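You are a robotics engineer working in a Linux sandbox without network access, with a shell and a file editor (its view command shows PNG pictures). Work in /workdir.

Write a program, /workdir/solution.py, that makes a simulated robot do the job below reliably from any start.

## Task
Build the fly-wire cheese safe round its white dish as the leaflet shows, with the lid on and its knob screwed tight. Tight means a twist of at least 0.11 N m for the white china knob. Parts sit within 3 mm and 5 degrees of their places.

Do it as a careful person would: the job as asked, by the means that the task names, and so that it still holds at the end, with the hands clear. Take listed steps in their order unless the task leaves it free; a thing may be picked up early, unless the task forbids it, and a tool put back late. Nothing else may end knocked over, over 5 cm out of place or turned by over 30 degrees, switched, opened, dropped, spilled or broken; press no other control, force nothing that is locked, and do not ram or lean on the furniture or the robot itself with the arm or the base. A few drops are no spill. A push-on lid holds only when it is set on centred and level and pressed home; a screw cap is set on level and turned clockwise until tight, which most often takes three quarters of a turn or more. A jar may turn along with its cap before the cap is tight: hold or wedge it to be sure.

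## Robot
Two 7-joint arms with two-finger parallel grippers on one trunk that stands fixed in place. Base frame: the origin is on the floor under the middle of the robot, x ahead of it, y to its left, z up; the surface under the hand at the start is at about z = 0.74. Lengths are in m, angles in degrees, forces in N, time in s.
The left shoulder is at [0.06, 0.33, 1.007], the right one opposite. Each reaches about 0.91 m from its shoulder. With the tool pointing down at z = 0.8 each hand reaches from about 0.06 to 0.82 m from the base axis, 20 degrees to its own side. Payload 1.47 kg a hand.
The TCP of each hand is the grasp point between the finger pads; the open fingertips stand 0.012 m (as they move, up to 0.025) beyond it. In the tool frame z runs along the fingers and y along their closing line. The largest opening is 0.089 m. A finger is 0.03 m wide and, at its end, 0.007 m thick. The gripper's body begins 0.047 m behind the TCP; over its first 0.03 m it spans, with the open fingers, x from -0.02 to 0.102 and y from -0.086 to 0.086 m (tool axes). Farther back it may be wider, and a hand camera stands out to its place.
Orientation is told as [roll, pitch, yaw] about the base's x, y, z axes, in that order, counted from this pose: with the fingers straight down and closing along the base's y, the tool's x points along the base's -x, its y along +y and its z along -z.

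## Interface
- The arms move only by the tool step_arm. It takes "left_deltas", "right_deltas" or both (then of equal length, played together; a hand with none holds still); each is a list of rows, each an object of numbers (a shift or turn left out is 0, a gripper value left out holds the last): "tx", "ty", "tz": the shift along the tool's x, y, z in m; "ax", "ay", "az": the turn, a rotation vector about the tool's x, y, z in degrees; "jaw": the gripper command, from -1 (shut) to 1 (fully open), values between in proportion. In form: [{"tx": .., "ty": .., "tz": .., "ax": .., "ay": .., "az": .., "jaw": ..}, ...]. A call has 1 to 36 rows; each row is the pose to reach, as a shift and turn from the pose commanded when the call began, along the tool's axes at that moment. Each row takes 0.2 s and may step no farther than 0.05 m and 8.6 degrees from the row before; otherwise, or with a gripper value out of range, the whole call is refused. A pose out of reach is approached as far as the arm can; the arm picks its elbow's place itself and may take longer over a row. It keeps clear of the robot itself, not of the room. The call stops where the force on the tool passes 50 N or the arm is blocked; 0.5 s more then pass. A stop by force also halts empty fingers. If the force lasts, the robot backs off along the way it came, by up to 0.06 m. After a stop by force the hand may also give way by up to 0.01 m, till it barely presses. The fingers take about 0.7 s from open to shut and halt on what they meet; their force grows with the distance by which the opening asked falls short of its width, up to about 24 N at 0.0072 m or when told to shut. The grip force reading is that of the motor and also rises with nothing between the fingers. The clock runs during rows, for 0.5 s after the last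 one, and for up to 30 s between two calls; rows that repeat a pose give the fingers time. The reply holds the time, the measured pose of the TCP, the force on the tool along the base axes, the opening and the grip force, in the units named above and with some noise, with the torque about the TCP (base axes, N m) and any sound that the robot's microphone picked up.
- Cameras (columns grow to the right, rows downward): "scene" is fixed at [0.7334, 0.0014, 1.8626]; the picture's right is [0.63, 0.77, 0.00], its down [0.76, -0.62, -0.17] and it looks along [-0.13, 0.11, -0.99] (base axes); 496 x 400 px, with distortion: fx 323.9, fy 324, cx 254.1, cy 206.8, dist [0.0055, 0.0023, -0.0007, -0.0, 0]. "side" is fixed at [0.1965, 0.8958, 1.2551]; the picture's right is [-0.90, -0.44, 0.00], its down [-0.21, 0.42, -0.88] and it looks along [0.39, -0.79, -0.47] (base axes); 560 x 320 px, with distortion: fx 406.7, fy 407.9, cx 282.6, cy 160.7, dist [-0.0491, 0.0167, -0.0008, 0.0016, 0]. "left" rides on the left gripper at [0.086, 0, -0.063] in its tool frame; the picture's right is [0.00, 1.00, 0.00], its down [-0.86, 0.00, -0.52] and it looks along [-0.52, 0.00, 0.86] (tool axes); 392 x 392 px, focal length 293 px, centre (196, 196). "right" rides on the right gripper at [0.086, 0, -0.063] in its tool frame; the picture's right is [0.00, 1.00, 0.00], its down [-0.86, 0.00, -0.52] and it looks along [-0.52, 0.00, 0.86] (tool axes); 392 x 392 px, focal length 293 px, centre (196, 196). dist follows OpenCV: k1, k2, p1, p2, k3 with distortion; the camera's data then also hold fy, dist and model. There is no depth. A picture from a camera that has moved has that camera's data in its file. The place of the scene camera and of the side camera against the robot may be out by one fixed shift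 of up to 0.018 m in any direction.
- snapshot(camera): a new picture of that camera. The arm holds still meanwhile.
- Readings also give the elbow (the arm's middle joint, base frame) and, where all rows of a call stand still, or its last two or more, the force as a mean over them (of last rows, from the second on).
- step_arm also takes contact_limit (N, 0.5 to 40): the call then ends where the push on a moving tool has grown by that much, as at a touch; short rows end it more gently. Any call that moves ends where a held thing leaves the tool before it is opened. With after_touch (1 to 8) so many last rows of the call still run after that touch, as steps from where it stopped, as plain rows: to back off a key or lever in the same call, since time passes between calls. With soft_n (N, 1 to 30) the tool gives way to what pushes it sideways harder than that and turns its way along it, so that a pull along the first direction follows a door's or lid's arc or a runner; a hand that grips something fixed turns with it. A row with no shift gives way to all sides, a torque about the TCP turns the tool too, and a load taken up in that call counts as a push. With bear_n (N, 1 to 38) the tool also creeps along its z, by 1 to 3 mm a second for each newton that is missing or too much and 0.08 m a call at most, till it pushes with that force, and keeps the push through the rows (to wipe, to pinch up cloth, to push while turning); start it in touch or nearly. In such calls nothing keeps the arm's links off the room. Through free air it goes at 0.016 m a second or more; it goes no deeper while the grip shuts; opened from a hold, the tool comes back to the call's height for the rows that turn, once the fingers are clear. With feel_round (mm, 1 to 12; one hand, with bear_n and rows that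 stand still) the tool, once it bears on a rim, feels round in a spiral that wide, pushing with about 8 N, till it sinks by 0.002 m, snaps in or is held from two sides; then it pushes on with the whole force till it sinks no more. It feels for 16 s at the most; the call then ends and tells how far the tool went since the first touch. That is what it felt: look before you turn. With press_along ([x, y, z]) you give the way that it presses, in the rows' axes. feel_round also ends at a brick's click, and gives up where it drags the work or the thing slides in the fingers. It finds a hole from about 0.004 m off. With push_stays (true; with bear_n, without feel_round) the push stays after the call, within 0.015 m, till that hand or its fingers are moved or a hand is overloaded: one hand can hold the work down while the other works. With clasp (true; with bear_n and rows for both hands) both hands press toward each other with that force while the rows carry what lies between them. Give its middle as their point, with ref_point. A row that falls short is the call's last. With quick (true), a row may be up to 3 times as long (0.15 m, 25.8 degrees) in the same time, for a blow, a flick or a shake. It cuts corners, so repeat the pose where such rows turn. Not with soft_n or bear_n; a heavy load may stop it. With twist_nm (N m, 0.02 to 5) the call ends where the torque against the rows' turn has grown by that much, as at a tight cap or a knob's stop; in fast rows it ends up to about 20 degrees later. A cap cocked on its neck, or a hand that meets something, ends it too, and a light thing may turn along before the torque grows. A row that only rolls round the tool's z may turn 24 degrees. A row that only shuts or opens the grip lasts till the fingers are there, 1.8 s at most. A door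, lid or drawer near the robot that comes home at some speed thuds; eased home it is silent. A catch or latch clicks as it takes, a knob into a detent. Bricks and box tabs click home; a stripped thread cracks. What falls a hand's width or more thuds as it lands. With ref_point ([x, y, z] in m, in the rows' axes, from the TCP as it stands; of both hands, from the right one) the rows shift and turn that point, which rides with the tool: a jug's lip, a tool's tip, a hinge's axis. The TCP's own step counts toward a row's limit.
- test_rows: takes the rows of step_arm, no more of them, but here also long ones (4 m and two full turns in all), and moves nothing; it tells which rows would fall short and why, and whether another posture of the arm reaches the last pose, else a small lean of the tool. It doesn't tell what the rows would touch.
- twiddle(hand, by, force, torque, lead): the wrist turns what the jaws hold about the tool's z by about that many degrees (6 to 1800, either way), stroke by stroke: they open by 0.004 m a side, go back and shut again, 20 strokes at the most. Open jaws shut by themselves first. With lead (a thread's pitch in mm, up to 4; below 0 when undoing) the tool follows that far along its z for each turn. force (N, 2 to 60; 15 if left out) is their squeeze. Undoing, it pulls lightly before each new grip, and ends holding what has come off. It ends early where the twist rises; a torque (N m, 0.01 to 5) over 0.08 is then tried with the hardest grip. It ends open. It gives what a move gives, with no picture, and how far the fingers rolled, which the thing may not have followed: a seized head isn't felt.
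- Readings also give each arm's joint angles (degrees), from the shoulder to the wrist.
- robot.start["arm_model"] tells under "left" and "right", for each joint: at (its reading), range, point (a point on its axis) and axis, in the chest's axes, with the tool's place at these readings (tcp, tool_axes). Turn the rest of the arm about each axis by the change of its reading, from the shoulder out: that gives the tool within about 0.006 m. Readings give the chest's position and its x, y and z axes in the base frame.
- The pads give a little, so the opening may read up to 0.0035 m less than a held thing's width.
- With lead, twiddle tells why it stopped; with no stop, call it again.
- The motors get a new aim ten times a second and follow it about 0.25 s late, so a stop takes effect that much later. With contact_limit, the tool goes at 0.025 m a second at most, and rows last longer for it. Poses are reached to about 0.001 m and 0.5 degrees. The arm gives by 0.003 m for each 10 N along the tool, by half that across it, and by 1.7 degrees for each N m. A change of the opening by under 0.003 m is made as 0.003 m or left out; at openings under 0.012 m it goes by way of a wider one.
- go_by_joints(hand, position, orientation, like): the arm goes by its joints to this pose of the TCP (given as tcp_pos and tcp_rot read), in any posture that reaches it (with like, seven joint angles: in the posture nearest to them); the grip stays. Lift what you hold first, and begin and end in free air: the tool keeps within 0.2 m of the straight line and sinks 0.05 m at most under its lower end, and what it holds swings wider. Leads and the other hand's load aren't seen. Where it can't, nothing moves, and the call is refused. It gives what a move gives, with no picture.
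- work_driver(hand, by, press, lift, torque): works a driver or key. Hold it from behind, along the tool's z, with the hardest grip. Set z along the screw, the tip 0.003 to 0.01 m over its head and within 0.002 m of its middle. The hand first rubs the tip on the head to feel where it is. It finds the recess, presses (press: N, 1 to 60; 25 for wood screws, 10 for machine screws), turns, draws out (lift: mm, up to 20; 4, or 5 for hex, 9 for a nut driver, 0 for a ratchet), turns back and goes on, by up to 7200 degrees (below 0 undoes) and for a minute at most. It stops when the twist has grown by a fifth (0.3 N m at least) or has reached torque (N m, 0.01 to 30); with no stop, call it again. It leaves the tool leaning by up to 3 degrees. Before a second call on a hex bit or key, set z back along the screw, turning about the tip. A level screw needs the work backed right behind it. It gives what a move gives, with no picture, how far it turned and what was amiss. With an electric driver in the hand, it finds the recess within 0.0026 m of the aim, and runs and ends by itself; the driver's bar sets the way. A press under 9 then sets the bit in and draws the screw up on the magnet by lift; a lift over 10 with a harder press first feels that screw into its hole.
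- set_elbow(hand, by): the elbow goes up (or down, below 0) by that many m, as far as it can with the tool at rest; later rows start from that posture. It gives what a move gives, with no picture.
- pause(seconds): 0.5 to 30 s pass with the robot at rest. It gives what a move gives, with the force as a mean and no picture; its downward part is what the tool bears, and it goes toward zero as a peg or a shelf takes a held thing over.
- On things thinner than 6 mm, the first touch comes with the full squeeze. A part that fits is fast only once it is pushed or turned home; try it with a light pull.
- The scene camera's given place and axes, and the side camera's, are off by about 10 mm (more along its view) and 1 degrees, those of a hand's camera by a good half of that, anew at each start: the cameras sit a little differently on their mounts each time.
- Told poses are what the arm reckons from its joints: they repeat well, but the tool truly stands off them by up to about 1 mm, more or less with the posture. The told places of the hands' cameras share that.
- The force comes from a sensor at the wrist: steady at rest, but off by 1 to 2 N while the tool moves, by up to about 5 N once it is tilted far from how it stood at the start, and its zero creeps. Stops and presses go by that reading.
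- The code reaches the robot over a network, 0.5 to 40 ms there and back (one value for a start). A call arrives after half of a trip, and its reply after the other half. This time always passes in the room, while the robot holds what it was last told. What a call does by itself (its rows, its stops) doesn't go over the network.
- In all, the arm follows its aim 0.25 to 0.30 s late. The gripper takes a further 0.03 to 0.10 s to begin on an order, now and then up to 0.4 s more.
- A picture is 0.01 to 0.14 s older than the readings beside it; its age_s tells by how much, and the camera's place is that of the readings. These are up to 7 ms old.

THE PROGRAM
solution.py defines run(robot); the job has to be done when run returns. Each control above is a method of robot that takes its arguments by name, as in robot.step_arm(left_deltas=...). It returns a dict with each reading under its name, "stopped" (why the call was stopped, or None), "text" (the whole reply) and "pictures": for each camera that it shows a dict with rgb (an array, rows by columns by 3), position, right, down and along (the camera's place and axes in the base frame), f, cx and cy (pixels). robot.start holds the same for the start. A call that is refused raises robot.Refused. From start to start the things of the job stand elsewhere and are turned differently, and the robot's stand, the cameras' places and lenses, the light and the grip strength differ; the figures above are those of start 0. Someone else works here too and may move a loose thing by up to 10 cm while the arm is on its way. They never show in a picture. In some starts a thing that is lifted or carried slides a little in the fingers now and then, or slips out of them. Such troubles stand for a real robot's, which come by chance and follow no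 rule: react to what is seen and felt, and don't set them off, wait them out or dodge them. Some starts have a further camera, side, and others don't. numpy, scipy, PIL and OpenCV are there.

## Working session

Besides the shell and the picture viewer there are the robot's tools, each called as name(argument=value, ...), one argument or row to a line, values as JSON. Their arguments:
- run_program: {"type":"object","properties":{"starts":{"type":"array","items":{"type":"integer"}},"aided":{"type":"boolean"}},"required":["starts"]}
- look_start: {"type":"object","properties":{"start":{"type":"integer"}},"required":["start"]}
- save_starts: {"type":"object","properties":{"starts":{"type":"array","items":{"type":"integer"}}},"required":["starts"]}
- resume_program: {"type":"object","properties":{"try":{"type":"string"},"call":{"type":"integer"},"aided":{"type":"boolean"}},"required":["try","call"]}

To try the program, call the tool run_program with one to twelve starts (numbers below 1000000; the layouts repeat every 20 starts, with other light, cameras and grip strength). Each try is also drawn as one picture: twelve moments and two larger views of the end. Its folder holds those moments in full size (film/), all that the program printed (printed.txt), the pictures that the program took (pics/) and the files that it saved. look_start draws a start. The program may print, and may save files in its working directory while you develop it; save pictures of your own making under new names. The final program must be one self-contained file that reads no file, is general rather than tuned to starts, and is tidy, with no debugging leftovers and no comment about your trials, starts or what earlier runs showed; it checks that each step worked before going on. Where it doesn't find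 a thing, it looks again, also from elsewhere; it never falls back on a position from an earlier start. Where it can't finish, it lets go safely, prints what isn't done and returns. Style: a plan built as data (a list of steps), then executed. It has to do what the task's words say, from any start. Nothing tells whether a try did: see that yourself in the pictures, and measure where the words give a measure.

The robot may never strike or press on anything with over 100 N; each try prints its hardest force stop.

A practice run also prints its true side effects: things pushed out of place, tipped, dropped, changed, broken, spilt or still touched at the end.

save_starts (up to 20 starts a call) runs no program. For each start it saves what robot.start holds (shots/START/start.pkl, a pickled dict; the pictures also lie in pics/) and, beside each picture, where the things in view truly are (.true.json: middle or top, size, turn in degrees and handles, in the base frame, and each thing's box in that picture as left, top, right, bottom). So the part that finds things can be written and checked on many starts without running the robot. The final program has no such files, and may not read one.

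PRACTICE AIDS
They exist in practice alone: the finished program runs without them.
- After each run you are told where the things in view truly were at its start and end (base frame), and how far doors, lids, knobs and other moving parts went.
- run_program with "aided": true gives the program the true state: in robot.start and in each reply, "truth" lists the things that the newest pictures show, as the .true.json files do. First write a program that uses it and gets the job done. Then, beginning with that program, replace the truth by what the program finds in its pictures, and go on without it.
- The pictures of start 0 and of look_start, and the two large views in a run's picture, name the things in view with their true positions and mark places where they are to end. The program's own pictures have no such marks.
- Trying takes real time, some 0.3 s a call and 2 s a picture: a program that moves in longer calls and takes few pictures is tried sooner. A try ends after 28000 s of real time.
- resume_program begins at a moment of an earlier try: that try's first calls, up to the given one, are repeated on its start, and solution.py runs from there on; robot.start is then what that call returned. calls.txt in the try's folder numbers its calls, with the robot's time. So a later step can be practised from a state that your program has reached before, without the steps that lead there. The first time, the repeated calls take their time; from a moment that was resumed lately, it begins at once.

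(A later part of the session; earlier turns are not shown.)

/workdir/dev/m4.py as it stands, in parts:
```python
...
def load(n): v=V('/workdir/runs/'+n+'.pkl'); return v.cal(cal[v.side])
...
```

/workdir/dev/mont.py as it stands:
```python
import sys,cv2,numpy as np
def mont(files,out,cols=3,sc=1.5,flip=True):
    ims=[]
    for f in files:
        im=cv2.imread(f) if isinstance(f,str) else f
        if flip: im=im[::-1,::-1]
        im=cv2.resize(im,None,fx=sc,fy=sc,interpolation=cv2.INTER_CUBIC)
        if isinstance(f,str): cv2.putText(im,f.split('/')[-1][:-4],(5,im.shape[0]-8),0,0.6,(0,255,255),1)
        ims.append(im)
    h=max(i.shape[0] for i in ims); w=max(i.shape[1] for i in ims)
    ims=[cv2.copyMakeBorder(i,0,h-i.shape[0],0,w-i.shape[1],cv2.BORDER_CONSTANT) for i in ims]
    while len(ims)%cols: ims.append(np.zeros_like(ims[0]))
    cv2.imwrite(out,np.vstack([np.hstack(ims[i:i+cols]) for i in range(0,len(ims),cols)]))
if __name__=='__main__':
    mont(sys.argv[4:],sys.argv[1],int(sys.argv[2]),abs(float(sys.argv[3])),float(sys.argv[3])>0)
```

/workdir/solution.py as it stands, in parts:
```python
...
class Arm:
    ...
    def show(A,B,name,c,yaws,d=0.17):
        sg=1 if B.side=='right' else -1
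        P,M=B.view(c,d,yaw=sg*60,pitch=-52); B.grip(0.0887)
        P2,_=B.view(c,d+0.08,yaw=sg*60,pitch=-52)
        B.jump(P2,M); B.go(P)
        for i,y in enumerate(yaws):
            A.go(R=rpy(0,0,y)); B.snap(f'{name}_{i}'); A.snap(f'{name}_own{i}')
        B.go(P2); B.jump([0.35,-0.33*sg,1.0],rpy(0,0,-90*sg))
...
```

```bash
mkdir -p /workdir/src; cd /workdir/src; cat > 00_head.py <<'E'
"""Builds the fly-wire cheese safe: dish, four posts, four panels, top frame, lid and knob.

Things are found by their colours and then measured by fitting their edges to the pictures of the
hand cameras. Grips and ways are chosen for reach and clearance. Lengths are in m, angles in degrees.
"""
from itertools import product

import cv2
import numpy as np
from scipy.spatial.transform import Rotation

TABLE = 0.74
UP = np.array([0.0, 0.0, 1.0])


class Trouble(Exception):
    """A step has not worked."""


# ---------------------------------------------------------------------------------------- poses

def pose(x=0.0, y=0.0, z=0.0, yaw=0.0, pitch=0.0, roll=0.0):
    """The 4 x 4 matrix of a shift and of turns about x, y and z."""
    (cy, cp, cr), (sy, sp, sr) = (f(np.radians([yaw, pitch, roll])) for f in (np.cos, np.sin))
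    return np.array([[cy * cp, cy * sp * sr - sy * cr, cy * sp * cr + sy * sr, x],
                     [sy * cp, sy * sp * sr + cy * cr, sy * sp * cr - cy * sr, y],
                     [-sp, cp * sr, cp * cr, z],
                     [0.0, 0.0, 0.0, 1.0]])


def inverse(m):
    out = np.eye(4)
    out[:3, :3] = m[:3, :3].T
    out[:3, 3] = -m[:3, :3].T @ m[:3, 3]
    return out


def carry(m, points):
    return np.asarray(points) @ m[:3, :3].T + m[:3, 3]


def shifted(m, by):
    out = m.copy()
    out[:3, 3] += by
    return out


def unit(v):
    return v / np.maximum(np.linalg.norm(v, axis=-1, keepdims=True), 1e-12)


def yaw_of(m):
    return np.degrees(np.arctan2(m[1, 0], m[0, 0]))


def lean_of(m):
    return np.degrees(np.arccos(np.clip(m[2, 2], -1, 1)))


def apart(a, b):
    """The distance and the angle between two poses."""
    cosine = (np.trace(a[:3, :3].T @ b[:3, :3]) - 1) / 2
    return np.linalg.norm(a[:3, 3] - b[:3, 3]), np.degrees(np.arccos(np.clip(cosine, -1, 1)))


def spread(low, high, step):
    return np.linspace(low, high, max(2, int(np.ceil(abs(high - low) / step)) + 1))
E
cat > 10_shapes.py <<'E'


# --------------------------------------------------------------------------------------- shapes

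def rectangle(hx, hy, x=0.0, y=0.0):
    return [(x + hx, y + hy), (x - hx, y + hy), (x - hx, y - hy), (x + hx, y - hy)]


def circle(radius, sides, x=0.0, y=0.0):
    radius /= np.cos(np.pi / sides)
    return [(x + radius * np.cos(a), y + radius * np.sin(a)) for a in np.arange(sides) * 2 * np.pi / sides]


class Shape:
    """What a camera sees of a thing (edges and round flanks) and the blocks that it fills."""

    def __init__(self, spacing=0.004, rounding=0.0004):
        self.spacing, self.rounding = spacing, rounding
        self.edges = np.zeros((0, 4, 3))
        self.flanks = np.zeros((0, 4))
        self.blocks = np.zeros((0, 2, 3))

    def edge(self, a, b, face, other):
        """An edge between two faces, each given as its normal times its width."""
        a, b = np.array(a, float), np.array(b, float)
        length = np.linalg.norm(b - a)
        count = max(1, int(round((length - 0.002) / self.spacing)))
        rows = [[a + (b - a) * (0.5 + ((i + 0.5) / count - 0.5) * (1 - 0.002 / length)), unit(b - a), face, other]
                for i in range(count)]
        self.edges = np.concatenate([self.edges, rows])
        return self

    def prism(self, outline, low, high, parts="top", brim=0.02):
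        """Edges of an upright prism; a clockwise outline makes a hole."""
        corners = np.c_[outline, np.zeros(len(outline))]
        sides = np.roll(corners, -1, 0) - corners
        normals = unit(np.cross(sides, UP))
        for i, (corner, side, normal) in enumerate(zip(corners, sides, normals)):
            if "top" in parts:
                self.edge(corner + high * UP, corner + side + high * UP, brim * UP, normal * (high - low))
            if "foot" in parts:
                self.edge(corner + low * UP, corner + side + low * UP, -brim * UP, normal * (high - low))
            if "sides" in parts and np.cross(sides[i - 1], side)[2] > 0:
                self.edge(corner + low * UP, corner + high * UP, normal * np.linalg.norm(side),
                          normals[i - 1] * np.linalg.norm(sides[i - 1]))
        return self

    def flank(self, profile):
        """A surface of revolution from (radius, height) points, foot first."""
        rows = []
        for (r0, z0), (r1, z1) in zip(profile, profile[1:]):
            count = max(1, int(np.hypot(r1 - r0, z1 - z0) / 0.0015))
            rows += [[r0 + (r1 - r0) * t, z0 + (z1 - z0) * t, *unit(np.array([z1 - z0, r0 - r1]))]
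                     for t in (np.arange(count) + 0.5) / count]
        self.flanks = np.concatenate([self.flanks, rows])
        return self

    def block(self, hx, hy, low, high, x=0.0, y=0.0):
        self.blocks = np.concatenate([self.blocks, [[[x, y, (low + high) / 2], [hx, hy, (high - low) / 2]]]])
        return self

    def outline(self, eye, focal):
        """Points and directions of the lines that show to an eye given in the shape's frame."""
        point, along, face, other = self.edges.transpose(1, 0, 2)
        view = unit(eye - point)
        slant = np.linalg.norm(np.cross(along, view), axis=1)
        scale = focal / np.linalg.norm(eye - point, axis=1) / np.maximum(slant, 0.05)
        widths = np.array([(face * view).sum(1), (other * view).sum(1)]) * scale
        shown = (widths > 2.5).any(0) & ~((widths > 0.5) & (widths < 2.5)).any(0) & (slant > 0.15)
        corner = unit(face) + unit(other)
        across = unit(np.cross(along, view))
        across *= np.sign((across * corner).sum(1, keepdims=True))
        bulge = np.where((widths > 0).all(0)[:, None], unit(corner), across)
        points, ways = [(point + self.rounding * (bulge - corner))[shown]], [along[shown]]
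        radius, height, out, up = self.flanks.T
        cosine = (radius - up * (eye[2] - height) / np.maximum(out, 1e-6)) / max(np.hypot(*eye[:2]), 1e-6)
        for sign in (-1, 1):
            angle = np.arctan2(eye[1], eye[0]) + sign * np.arccos(np.clip(cosine, -1, 1))
            point = np.c_[radius * np.cos(angle), radius * np.sin(angle), height]
            normal = np.c_[out * np.cos(angle), out * np.sin(angle), up]
            points.append(point[np.abs(cosine) < 1])
            ways.append(unit(np.cross(normal, eye - point))[np.abs(cosine) < 1])
        return np.concatenate(points), np.concatenate(ways)


BASE_TOP, RECESS_DEPTH, RECESS_RADIUS, PITCH = 0.022, 0.005, 0.0305, 0.072
POST_LENGTH, TENON, PEG = 0.104, 0.016, 0.011
PANEL_HALF, PANEL_HEIGHT = 0.0665, 0.104
FRAME_TOP, PLUG, PLATE_TOP, BOSS_TOP, STUD_TOP = 0.014, 0.007, 0.015, 0.027, 0.039
DISH_RADIUS, DISH_TOP, KNOB_RADIUS, KNOB_TOP = 0.047, 0.029, 0.016, 0.029
CORNERS = [(-PITCH, -PITCH), (PITCH, -PITCH), (PITCH, PITCH), (-PITCH, PITCH)]
POST_SLOTS = [pose(x, 0, 0.022) for x in (-0.081, -0.027, 0.027, 0.081)]
PANEL_SLOTS = [pose(0, y, 0.006) for y in (-0.069, -0.023, 0.023, 0.069)]


def make_shapes():
    base = Shape().prism(rectangle(0.09, 0.09), 0, BASE_TOP).block(0.09, 0.09, 0, BASE_TOP)
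    base.prism(circle(RECESS_RADIUS, 32)[::-1], BASE_TOP - RECESS_DEPTH, BASE_TOP)
    frame = Shape().prism(rectangle(0.085, 0.085), 0, FRAME_TOP).prism(rectangle(0.06, 0.06)[::-1], 0, FRAME_TOP)
    for x, y in CORNERS:
        base.spacing = 0.002
        base.prism(rectangle(0.0062, 0.0062, x, y)[::-1], 0, BASE_TOP)
        frame.prism(circle(0.0038, 8, x, y)[::-1], 0, FRAME_TOP)
    for side in (-0.0725, 0.0725):
        frame.block(0.085, 0.0125, 0, FRAME_TOP, y=side).block(0.0125, 0.085, 0, FRAME_TOP, x=side)

    half, groove, floor = 0.01, 0.0036, 0.005
    section = [(-half, -half), (half, -half), (half, -groove), (floor, -groove), (floor, groove), (half, groove),
               (half, half), (groove, half), (groove, floor), (-groove, floor), (-groove, half), (-half, half)]
    post = Shape(0.0015, 0.0002).prism(section, 0, POST_LENGTH, "top foot")
    post.spacing = 0.006
    post.prism(section, 0, POST_LENGTH, "sides").block(half, half, 0, POST_LENGTH)
    post.flank([(0.0035, POST_LENGTH + 0.001), (0.0035, POST_LENGTH + 0.007), (0.002, POST_LENGTH + PEG)])
    post.block(0.003, 0.003, POST_LENGTH, POST_LENGTH + PEG).block(0.0058, 0.0058, -TENON, 0)

    bar, thick = 0.014, 0.003
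    panel = Shape(0.004, 0.0008).prism(rectangle(PANEL_HALF, thick), 0, PANEL_HEIGHT, "top foot sides", 2 * thick)
    for sign in (-1, 1):
        x, z = sign * (PANEL_HALF - bar), PANEL_HEIGHT / 2 + sign * (PANEL_HEIGHT / 2 - bar)
        panel.block(bar / 2, thick, 0, PANEL_HEIGHT, x=x + sign * bar / 2)
        panel.block(PANEL_HALF, thick, *sorted([z, z + sign * bar]))
        panel.spacing = 0.001
        panel.edge((sign * PANEL_HALF, -thick, PANEL_HEIGHT), (sign * PANEL_HALF, thick, PANEL_HEIGHT),
                   0.1 * UP, (sign * 0.1, 0, 0))

    lid = Shape(0.004, 0.0015).prism(rectangle(0.075, 0.075), PLUG, PLATE_TOP, "top foot")
    lid.flank([(0.012, PLATE_TOP + 0.001), (0.012, BOSS_TOP - 0.001)])
    lid.flank([(0.003, BOSS_TOP + 0.001), (0.003, STUD_TOP - 0.002)])
    lid.block(0.075, 0.075, PLUG, PLATE_TOP).block(0.059, 0.059, 0, PLUG)
    lid.block(0.009, 0.009, PLATE_TOP, BOSS_TOP).block(0.002, 0.002, BOSS_TOP, STUD_TOP)

    dish = Shape(0.004, 0.0004).prism(circle(DISH_RADIUS, 48), 0.018, DISH_TOP, brim=0.003)
    dish.prism(circle(DISH_RADIUS - 0.003, 48)[::-1], 0.008, DISH_TOP, brim=0.003)
    dish.block(0.021, 0.021, 0, 0.008).block(0.033, 0.033, 0.008, DISH_TOP - 0.002)

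    knob = Shape(0.002, 0.0008).prism(circle(KNOB_RADIUS, 32), 0.0145, 0.023, "foot")
    knob.flank([(0.011, 0.001), (0.011, 0.012)]).flank([(KNOB_RADIUS, 0.0155), (KNOB_RADIUS, 0.023)])
    knob.flank([(KNOB_RADIUS * np.cos(a) ** 0.6, 0.023 + 0.006 * np.sin(a) ** 0.9) for a in np.linspace(0, 1.5, 40)])
    knob.block(0.008, 0.008, 0, 0.0145).block(0.0115, 0.0115, 0.0145, 0.027)

    post_rack = Shape(0.005).prism(rectangle(0.1, 0.03), 0, 0.022).block(0.1, 0.03, 0, 0.022)
    panel_rack = Shape(0.005).prism(rectangle(0.08, 0.085), 0, 0.02).block(0.08, 0.085, 0, 0.02)
    return dict(base=base, frame=frame, post=post, panel=panel, lid=lid, dish=dish, knob=knob,
                post_rack=post_rack, panel_rack=panel_rack)


SHAPES = make_shapes()
WIDEST = 0.0887


def fingertip(opening):
    """How far the fingertips stand beyond the TCP."""
    return np.interp(opening, [0, 0.012, 0.025, 0.04, 0.06, 0.075, WIDEST],
                     [0.0245, 0.0253, 0.0253, 0.0242, 0.0213, 0.0174, 0.0123])


def finger_shape(opening, dims=(0.014, 0.001, 0.0, 0.016, 0.007, 0.0)):
    """The two fingers, in the tool's frame."""
    pad, short, gap, plate, thick, longer = dims
    shape, tip = Shape(0.0015, 0), fingertip(opening) + longer
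    for sign in (-1, 1):
        inner, outer, inward = sign * (opening / 2 + gap), sign * (opening / 2 + thick), (0, -sign * 0.03, 0)
        shape.edge((-pad, inner, tip - 0.036), (-pad, inner, tip - 0.005), inward, (-0.03, 0, 0))
        shape.edge((-0.01, inner, tip - short), (0.01, inner, tip - short), inward, 0.03 * UP)
        shape.edge((plate, outer, tip - 0.016), (plate, outer, tip - 0.004), (0.03, 0, 0), (0, sign * 0.03, 0))
        shape.block(0.0165, 0.0042, tip - 0.046, tip + 0.001, y=sign * (opening / 2 + 0.0034))
        shape.block(0.012, 0.004, tip - 0.05, tip - 0.004, y=sign * (opening / 2 + 0.01))
        shape.block(0.02, 0.014, tip - 0.065, tip - 0.042, y=sign * (opening / 2 + 0.016))
    return shape
E
cat > 20_vision.py <<'E'


# ------------------------------------------------------------------------------------- pictures

class Picture:
    """A picture with its camera. `tool` and `opening` are given for the camera of a hand."""

    def __init__(self, data, camera=None, tool=None, opening=None):
        self.rgb, self.tool, self.opening = np.asarray(data["rgb"]), tool, opening
        self.focal = np.array([data["f"], data.get("fy", data["f"])])
        self.centre = np.array([data["cx"], data["cy"]]) - 0.5
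        self.lens = np.array(data.get("dist", np.zeros(5)), float)
        self.camera = told_camera(data) if camera is None else camera
        colours = cv2.cvtColor(self.rgb.astype(np.float32), cv2.COLOR_RGB2YCrCb) * np.float32([1, 2, 2])
        self.colours = cv2.GaussianBlur(colours, (0, 0), 0.7)
        steps = np.linalg.norm(self.colours[1:] - self.colours[:-1], axis=2)
        self.grain = max(1.0, float(np.median(steps)))

    def pixels(self, seen):
        """Where points given in the camera's frame show."""
        x, y = np.moveaxis(seen[..., :2] / np.maximum(seen[..., 2:], 1e-3), -1, 0)
        if self.lens.any():
            k1, k2, p1, p2, _ = self.lens
            r2 = np.minimum(x * x + y * y, 1.5)
            grow = 1 + k1 * r2 + k2 * r2 * r2
            x, y = (x * grow + 2 * p1 * x * y + p2 * (r2 + 2 * x * x),
                    y * grow + 2 * p2 * x * y + p1 * (r2 + 2 * y * y))
        return np.stack([x, y], -1) * self.focal + self.centre

    def project(self, points):
        return self.pixels(carry(inverse(self.camera), points))

    def inside(self, pixels, border=2):
        return ((pixels > border) & (pixels < np.array(self.rgb.shape[1::-1]) - 1 - border)).all(-1)

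    def fingers(self):
        """The fingers in this picture, as (shape, pose) pairs."""
        return [] if self.tool is None else [(finger_shape(self.opening), self.tool)]

    def steepness(self, pixels, normals, reach):
        """How fast the colour changes across lines, at half pixels out to `reach` on both sides."""
        offsets = np.arange(-reach - 1, reach + 1.25, 0.5)
        line = pixels[:, None] + normals[:, None] * offsets[:, None]
        along = (normals[:, ::-1] * (-1, 1))[:, None]
        runs = sum(sample(self.colours, line + k * along, cv2.INTER_CUBIC) for k in (-1.2, 0, 1.2)) / 3
        return offsets[1:-1], np.linalg.norm(runs[:, 2:] - runs[:, :-2], axis=2) / self.grain


def told_camera(data):
    camera = pose(*data["position"])
    camera[:3, :3] = Rotation.from_matrix(np.array([data["right"], data["down"], data["along"]]).T).as_matrix()
    return camera


def sample(image, pixels, way=cv2.INTER_LINEAR):
    pixels = np.clip(pixels, -1e4, 1e4).astype(np.float32)
    return cv2.remap(image, pixels[..., 0], pixels[..., 1], way, borderMode=cv2.BORDER_REPLICATE)


def hidden(points, eye, things):
    """Which points lie behind the blocks of (shape, pose) pairs."""
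    covered = np.zeros(len(points), bool)
    for shape, place in things:
        back = inverse(place)
        start = carry(back, points)
        way = carry(back, eye) - start
        way = np.where(np.abs(way) < 1e-9, 1e-9, way)[:, None]
        middle, half = shape.blocks[:, 0] - start[:, None], shape.blocks[:, 1] - 0.0006
        a, b = (middle - half) / way, (middle + half) / way
        enter, leave = np.minimum(a, b).max(2), np.maximum(a, b).min(2)
        covered |= ((leave > np.maximum(enter, 0)) & (enter < 1)).any(1)
    return covered


class Fit:
    """Fits shapes to the edges in pictures.

    `layout(x)` gives a (picture, camera, shape, pose) row for each sight, and `doubt` tells how far
    each entry of x may be from zero. `cover` lists other (shape, pose) pairs that may hide something.
    """

    def __init__(self, layout, doubt, cover=(), search=True):
        self.layout, self.doubt, self.cover = layout, np.array(doubt, float), list(cover)
        self.x = np.zeros(len(self.doubt))
        self.support, self.count, self.shares = 0.0, 0, []
        self.error = self.doubt.copy()
        for width in (1.0, 0.35) if search else ():
            self.scan(width)
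        for reach in (3.0, 2.0, 1.5, 1.5):
            self.refine(reach)

    def lines(self):
        """The lines in view: picture, pixels, normals and how far each entry of x moves them."""
        rows = self.layout(self.x)
        steps = [self.layout(self.x + step) for step in np.diag(self.doubt * 1e-3)]
        for i, (picture, camera, shape, place) in enumerate(rows):
            points, ways = shape.outline(carry(inverse(place), camera[:3, 3]), picture.focal[0])
            things = [(s, p) for other, _, s, p in rows if other is picture] + self.cover + picture.fingers()
            if shape.rounding:
                shown = ~hidden(carry(place, points), camera[:3, 3], things)
                points, ways = points[shown], ways[shown]
            seen = inverse(camera) @ place
            shown = picture.inside(picture.pixels(carry(seen, points)), 3)
            points, ways = points[shown], ways[shown]
            pixels = picture.pixels(carry(seen, points))
            normals = unit(picture.pixels(carry(seen, points + 1e-4 * ways)) - pixels)[:, ::-1] * (-1, 1)
            moved = [picture.pixels(carry(inverse(step[i][1]) @ step[i][3], points)) for step in steps]
            yield picture, pixels, normals, np.array([((m - pixels) * normals).sum(1) for m in moved]).T * 1e3

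    def scan(self, width):
        """Tries many values of x at once and keeps the one that lays most lines on edges."""
        lines = [line for line in self.lines() if len(line[1])]
        if not lines:
            return
        slopes = np.concatenate([line[3] for line in lines]).astype(np.float32)
        reach = int(np.clip(2.5 * width * np.percentile(np.linalg.norm(slopes, axis=1), 90), 3, 60))
        steep = np.concatenate([p.steepness(pixels, normals, reach)[1] for p, pixels, normals, _ in lines])
        steep = np.pad(steep / (steep + 4), ((0, 0), (1, 1)), constant_values=0.2).astype(np.float32)
        pick = np.arange(0, len(steep), 1 + len(steep) // 400)
        random, now = np.random.default_rng(0), self.x / self.doubt
        best = np.zeros((1, len(now)))
        for size, blur in ((1.0, 0.05), (0.4, 0.03), (0.15, 0.015), (0.05, 0.005), (0.02, 0.002)):
            tries = random.normal(size=(4000, len(now))) * size * width + best[random.integers(len(best), size=4000)]
            tries = np.concatenate([best, tries]).astype(np.float32)
            soft = cv2.GaussianBlur(steep[pick], (0, 1), max(0.6, 2 * blur * reach), sigmaY=0.01)
            index = np.clip(np.rint(2 * (tries @ slopes[pick].T + reach) + 2), 0, steep.shape[1] - 1).astype(int)
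            score = soft[np.arange(len(pick)), index].mean(1) - 0.002 * ((tries + now) ** 2).sum(1)
            best = tries[np.argsort(-score)[:25]]
        self.x = self.x + best[0] * self.doubt

    def refine(self, reach):
        """Moves the lines onto the nearest edges, by robust least squares."""
        slopes, misses, found, owner = [], [], [], []
        for i, (picture, pixels, normals, slope) in enumerate(self.lines()):
            if len(pixels):
                offsets, steep = picture.steepness(pixels, normals, reach)
                left, middle, right = steep[:, :-2], steep[:, 1:-1], steep[:, 2:]
                worth = np.sqrt(middle) * np.exp(-(offsets[1:-1] / (reach + 0.5)) ** 2) * (middle >= right) * (middle > left)
                at = np.arange(len(pixels)), worth.argmax(1)
                a, b, c = left[at], middle[at], right[at]
                misses.append(offsets[1:-1][at[1]] + np.clip(0.25 * (a - c) / np.minimum(a - 2 * b + c, -1e-6), -0.5, 0.5))
                found.append(np.clip((b - 1.3) / 2, 0, 1) * (worth[at] > 0))
                slopes.append(slope)
                owner.append(np.full(len(pixels), i))
        if not slopes:
            return
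        slopes, misses, found, owner = map(np.concatenate, (slopes, misses, found, owner))
        now, step = self.x / self.doubt, np.zeros(len(self.x))
        for _ in range(6):
            weights = 2 * found / (1 + ((misses - slopes @ step) / (0.25 * reach)) ** 2)
            normal = slopes.T @ (weights[:, None] * slopes) + np.eye(len(step))
            step = np.linalg.solve(normal, slopes.T @ (weights * misses) - now)
        self.x = self.x + step * self.doubt
        self.error = np.sqrt(np.diag(np.linalg.inv(normal))) * self.doubt
        good = found * (np.abs(misses - slopes @ step) < 0.8)
        self.support, self.count = good.mean(), len(good)
        self.shares = [(good[owner == i].sum() / max(1, (owner == i).sum()), (owner == i).sum())
                       for i in range(len(self.layout(self.x)))]
E
cd ../dev; cat > lib.py <<'E'
import glob,pickle,json,sys,time
for _f in sorted(glob.glob('/workdir/src/*.py')): exec(compile(open(_f).read(),_f,'exec'))
from mont import mont
np.set_printoptions(precision=4,suppress=True,linewidth=170)
DOWN_=np.diag([-1.,1,-1,1])
def tool_of(r,side):
    ro,pi,ya=r[side+'_tcp_rot']; return pose(*r[side+'_tcp_pos'],ya,pi,ro)@DOWN_
MOUNT0=pose(0.092,0,-0.073,90,0,-31.15)
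def oldpic(f,mount=MOUNT0):
    r=pickle.load(open('/workdir/runs/'+f+'.pkl','rb')); side=list(r['pictures'])[0]; t=tool_of(r['last'],side)
    return Picture(r['pictures'][side],t@mount,t,r['last'][side+'_opening'])
def startpic(s,side,mount=MOUNT0):
    r=pickle.load(open(f'/workdir/shots/{s}/start.pkl','rb'))
    if side in('scene','side'): return Picture(r['pictures'][side])
    t=tool_of(r,side); return Picture(r['pictures'][side],t@mount,t,r[side+'_opening'])
def draw(fit,S=3,crop=True,gamma=0.75,size=620):
    ims={}
    for pic,px,n,_ in fit.lines():
        if id(pic) not in ims: ims[id(pic)]=[cv2.resize((255*(pic.rgb[:,:,::-1]/255.)**gamma).astype(np.uint8),None,fx=S,fy=S,interpolation=cv2.INTER_CUBIC),[]]
        im,al=ims[id(pic)]; al+=list(px)
        for p in px: cv2.circle(im,tuple(int(v) for v in np.round((p+.5)*S-.5)),1,(0,0,255),-1)
    out=[]
    for im,al in ims.values():
        if crop and al:
            lo=np.maximum((np.min(al,0)-12)*S,0).astype(int); hi=((np.max(al,0)+12)*S).astype(int); im=im[lo[1]:hi[1],lo[0]:hi[0]]
        f=min(1,size/max(im.shape)); out.append(cv2.resize(im,None,fx=f,fy=f,interpolation=cv2.INTER_AREA))
    return out
E
cat > c1.py <<'E'
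from lib import *
M={}
for side,names in(('right',[f'base{i}' for i in range(7)]),('left',[f'lbase{i}' for i in range(6)])):
    ps=[oldpic('004_start3/'+n) for n in names]
    b0=pose(0.499,-0.0565,TABLE,-102)
    def layout(x):
        m=MOUNT0@pose(*x[:6]); return [(p,p.tool@m,SHAPES['base'],b0@pose(x[6],x[7],x[9],x[8])) for p in ps]
    for dz in(0.002,1e-6):
        t=time.time(); f=Fit(layout,[.006,.006,.01,.5,.5,.5,.001,.001,.3,dz]); print(side,f.x*[1e3,1e3,1e3,1,1,1,1e3,1e3,1,1e3],f.support,time.time()-t)
    M[side]=MOUNT0@pose(*f.x[:6])
pickle.dump(M,open('mount3.pkl','wb'))
for side,names in(('right',['004_start3/'+n for n in('base0','base3','knob0','frame0')]),('right',['005_start3/kg0']),('left',['004_start3/'+n for n in('lbase0','lbase3','dish0')])):
    ps=[oldpic(n,M[side]) for n in names]
    from scipy.optimize import least_squares
    d=np.array((0.014, 0.001, 0.0, 0.016, 0.007, 0.0))
    for k in range(3):
      for it in range(4):
        res=[]
        for p in ps:
            sh=finger_shape(p.opening,d); f=Fit.__new__(Fit); f.layout=lambda x:[(p,p.camera,sh,p.tool)]; f.doubt=np.ones(1); f.x=np.zeros(1); f.cover=[]
            _,px,n,_=next(f.lines()); o,st=p.steepness(px,n,6 if it<2 else 2); i=st[:,1:-1].argmax(1)+1; r=np.arange(len(i)); a,b,c=st[r,i-1],st[r,i],st[r,i+1]
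            res.append((px+n*(o[i]+.25*(a-c)/(a-2*b+c))[:,None],n,p,p.inside(p.project(carry(p.tool,sh.edges[:,0])),3)))
        def fun(y):
            e=d.copy(); e[[0,1,4]]=y
            return np.concatenate([((p.project(carry(p.tool,finger_shape(p.opening,e).edges[:,0]))[ok]-q)*n).sum(1) for q,n,p,ok in res])
        s=least_squares(fun,d[[0,1,4]],loss='cauchy',f_scale=0.5,x_scale=1e-3); d[[0,1,4]]=s.x
      print(side,d*1000,np.median(np.abs(s.fun))); break
    print(np.round(s.fun[:len(res[0][0])],1))
E
python3 c1.py
```

```text
right [ 1.1187 -0.3089 -0.0057  0.0462 -0.0071 -0.5513 -0.0063 -0.0964  0.0214 -2.4139] 0.9945211 0.22774386405944824
right [ 0.7895  2.2469 -2.342   0.0449  0.056  -0.2127 -0.0715 -0.1825  0.0195 -0.    ] 0.9384855 0.21212553977966309
left [ 7.525   1.5215 -4.0553 -0.1582  0.0824  0.2847 -0.1651 -0.3884  0.0376  1.2837] 0.9980302 0.19445514678955078
left [ 7.5128  1.1659 -2.8224 -0.1558  0.0845  0.2875 -0.1709 -0.3775  0.034   0.    ] 0.9980315 0.18152856826782227
right [14.7543  3.0539  0.     16.      6.6182  0.    ] 0.13987173697807048
[ 0.   0.1 -0.   0.1  0.1  0.1  0.1  0.1  0.1  0.1  0.1  0.1  0.1  0.2  0.1 -0.1  0.3  0.   0.1  0.2  0.2  0.2  0.3  0.3  0.3  0.  -0.1  0.2  0.2  0.3  0.4  0.2  0.2
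  0.3  0.2  0.6  0.  -0.   0.5  0.3  0.2  0.4  0.1  1.2  0.3  0.2  0.1  0.1  0.1  0.1  0.1  0.   0.  -0.1 -0.1 -0.1 -0.   0.2  0.2  0.2  0.3  0.2  0.3  0.2  0.2  0.3
  0.3  0.3  0.3  0.4  0.3  0.3  0.2  0.4  0.4  0.2]
right [14.3366  3.1258  0.     16.      6.8623  0.    ] 0.2012147527709065
[0.2 0.2 0.1 0.1 0.2 0.1 0.2 0.2 0.2 0.2 0.2 0.2 0.1 0.2 0.2 0.2 0.2 0.2 0.2 0.2 0.2 0.2 0.2 0.1 0.2 0.1 0.3 0.4 0.3 0.5 0.4 0.3 0.4 0.3 0.4 0.4 0.3 0.3 0.3 0.3 0.3 0.3
 0.2 0.2 0.1 0.2 0.2 0.2 0.2 0.2 0.2 0.1 0.1 0.1 0.  0.2 0.1 0.1 0.2 0.3 0.1 0.3 0.5 0.7 0.5 0.9 0.3 0.2 0.4 0.4 0.4 0.4 0.3 0.2 0.3 0.4]
left [13.8704  2.0227  0.     16.      7.0825  0.    ] 0.2180061269181574
[ 0.2  0.2  0.2  0.1  0.1  0.2  0.2  0.2  0.2  0.2  0.3  0.2  0.3  0.2  0.3  0.1  0.1  0.1  0.1  0.1  0.1  0.1  0.1  0.1  0.   0.   0.   0.   0.  -0.  -0.   0.3  0.3
  0.3  0.3  0.4  0.6  0.5  1.5  0.8  1.7  0.9  0.9  0.8  0.8  0.7  0.8  0.8  0.7  0.7  0.6  0.7  0.7  0.7  0.6  0.6  0.6  0.1  0.1  0.2  0.1  0.2  0.1  0.1  0.1  0.1
  0.1  0.   0.1  0.5  0.5  0.4  0.3  0.3  0.4  0.4]
```

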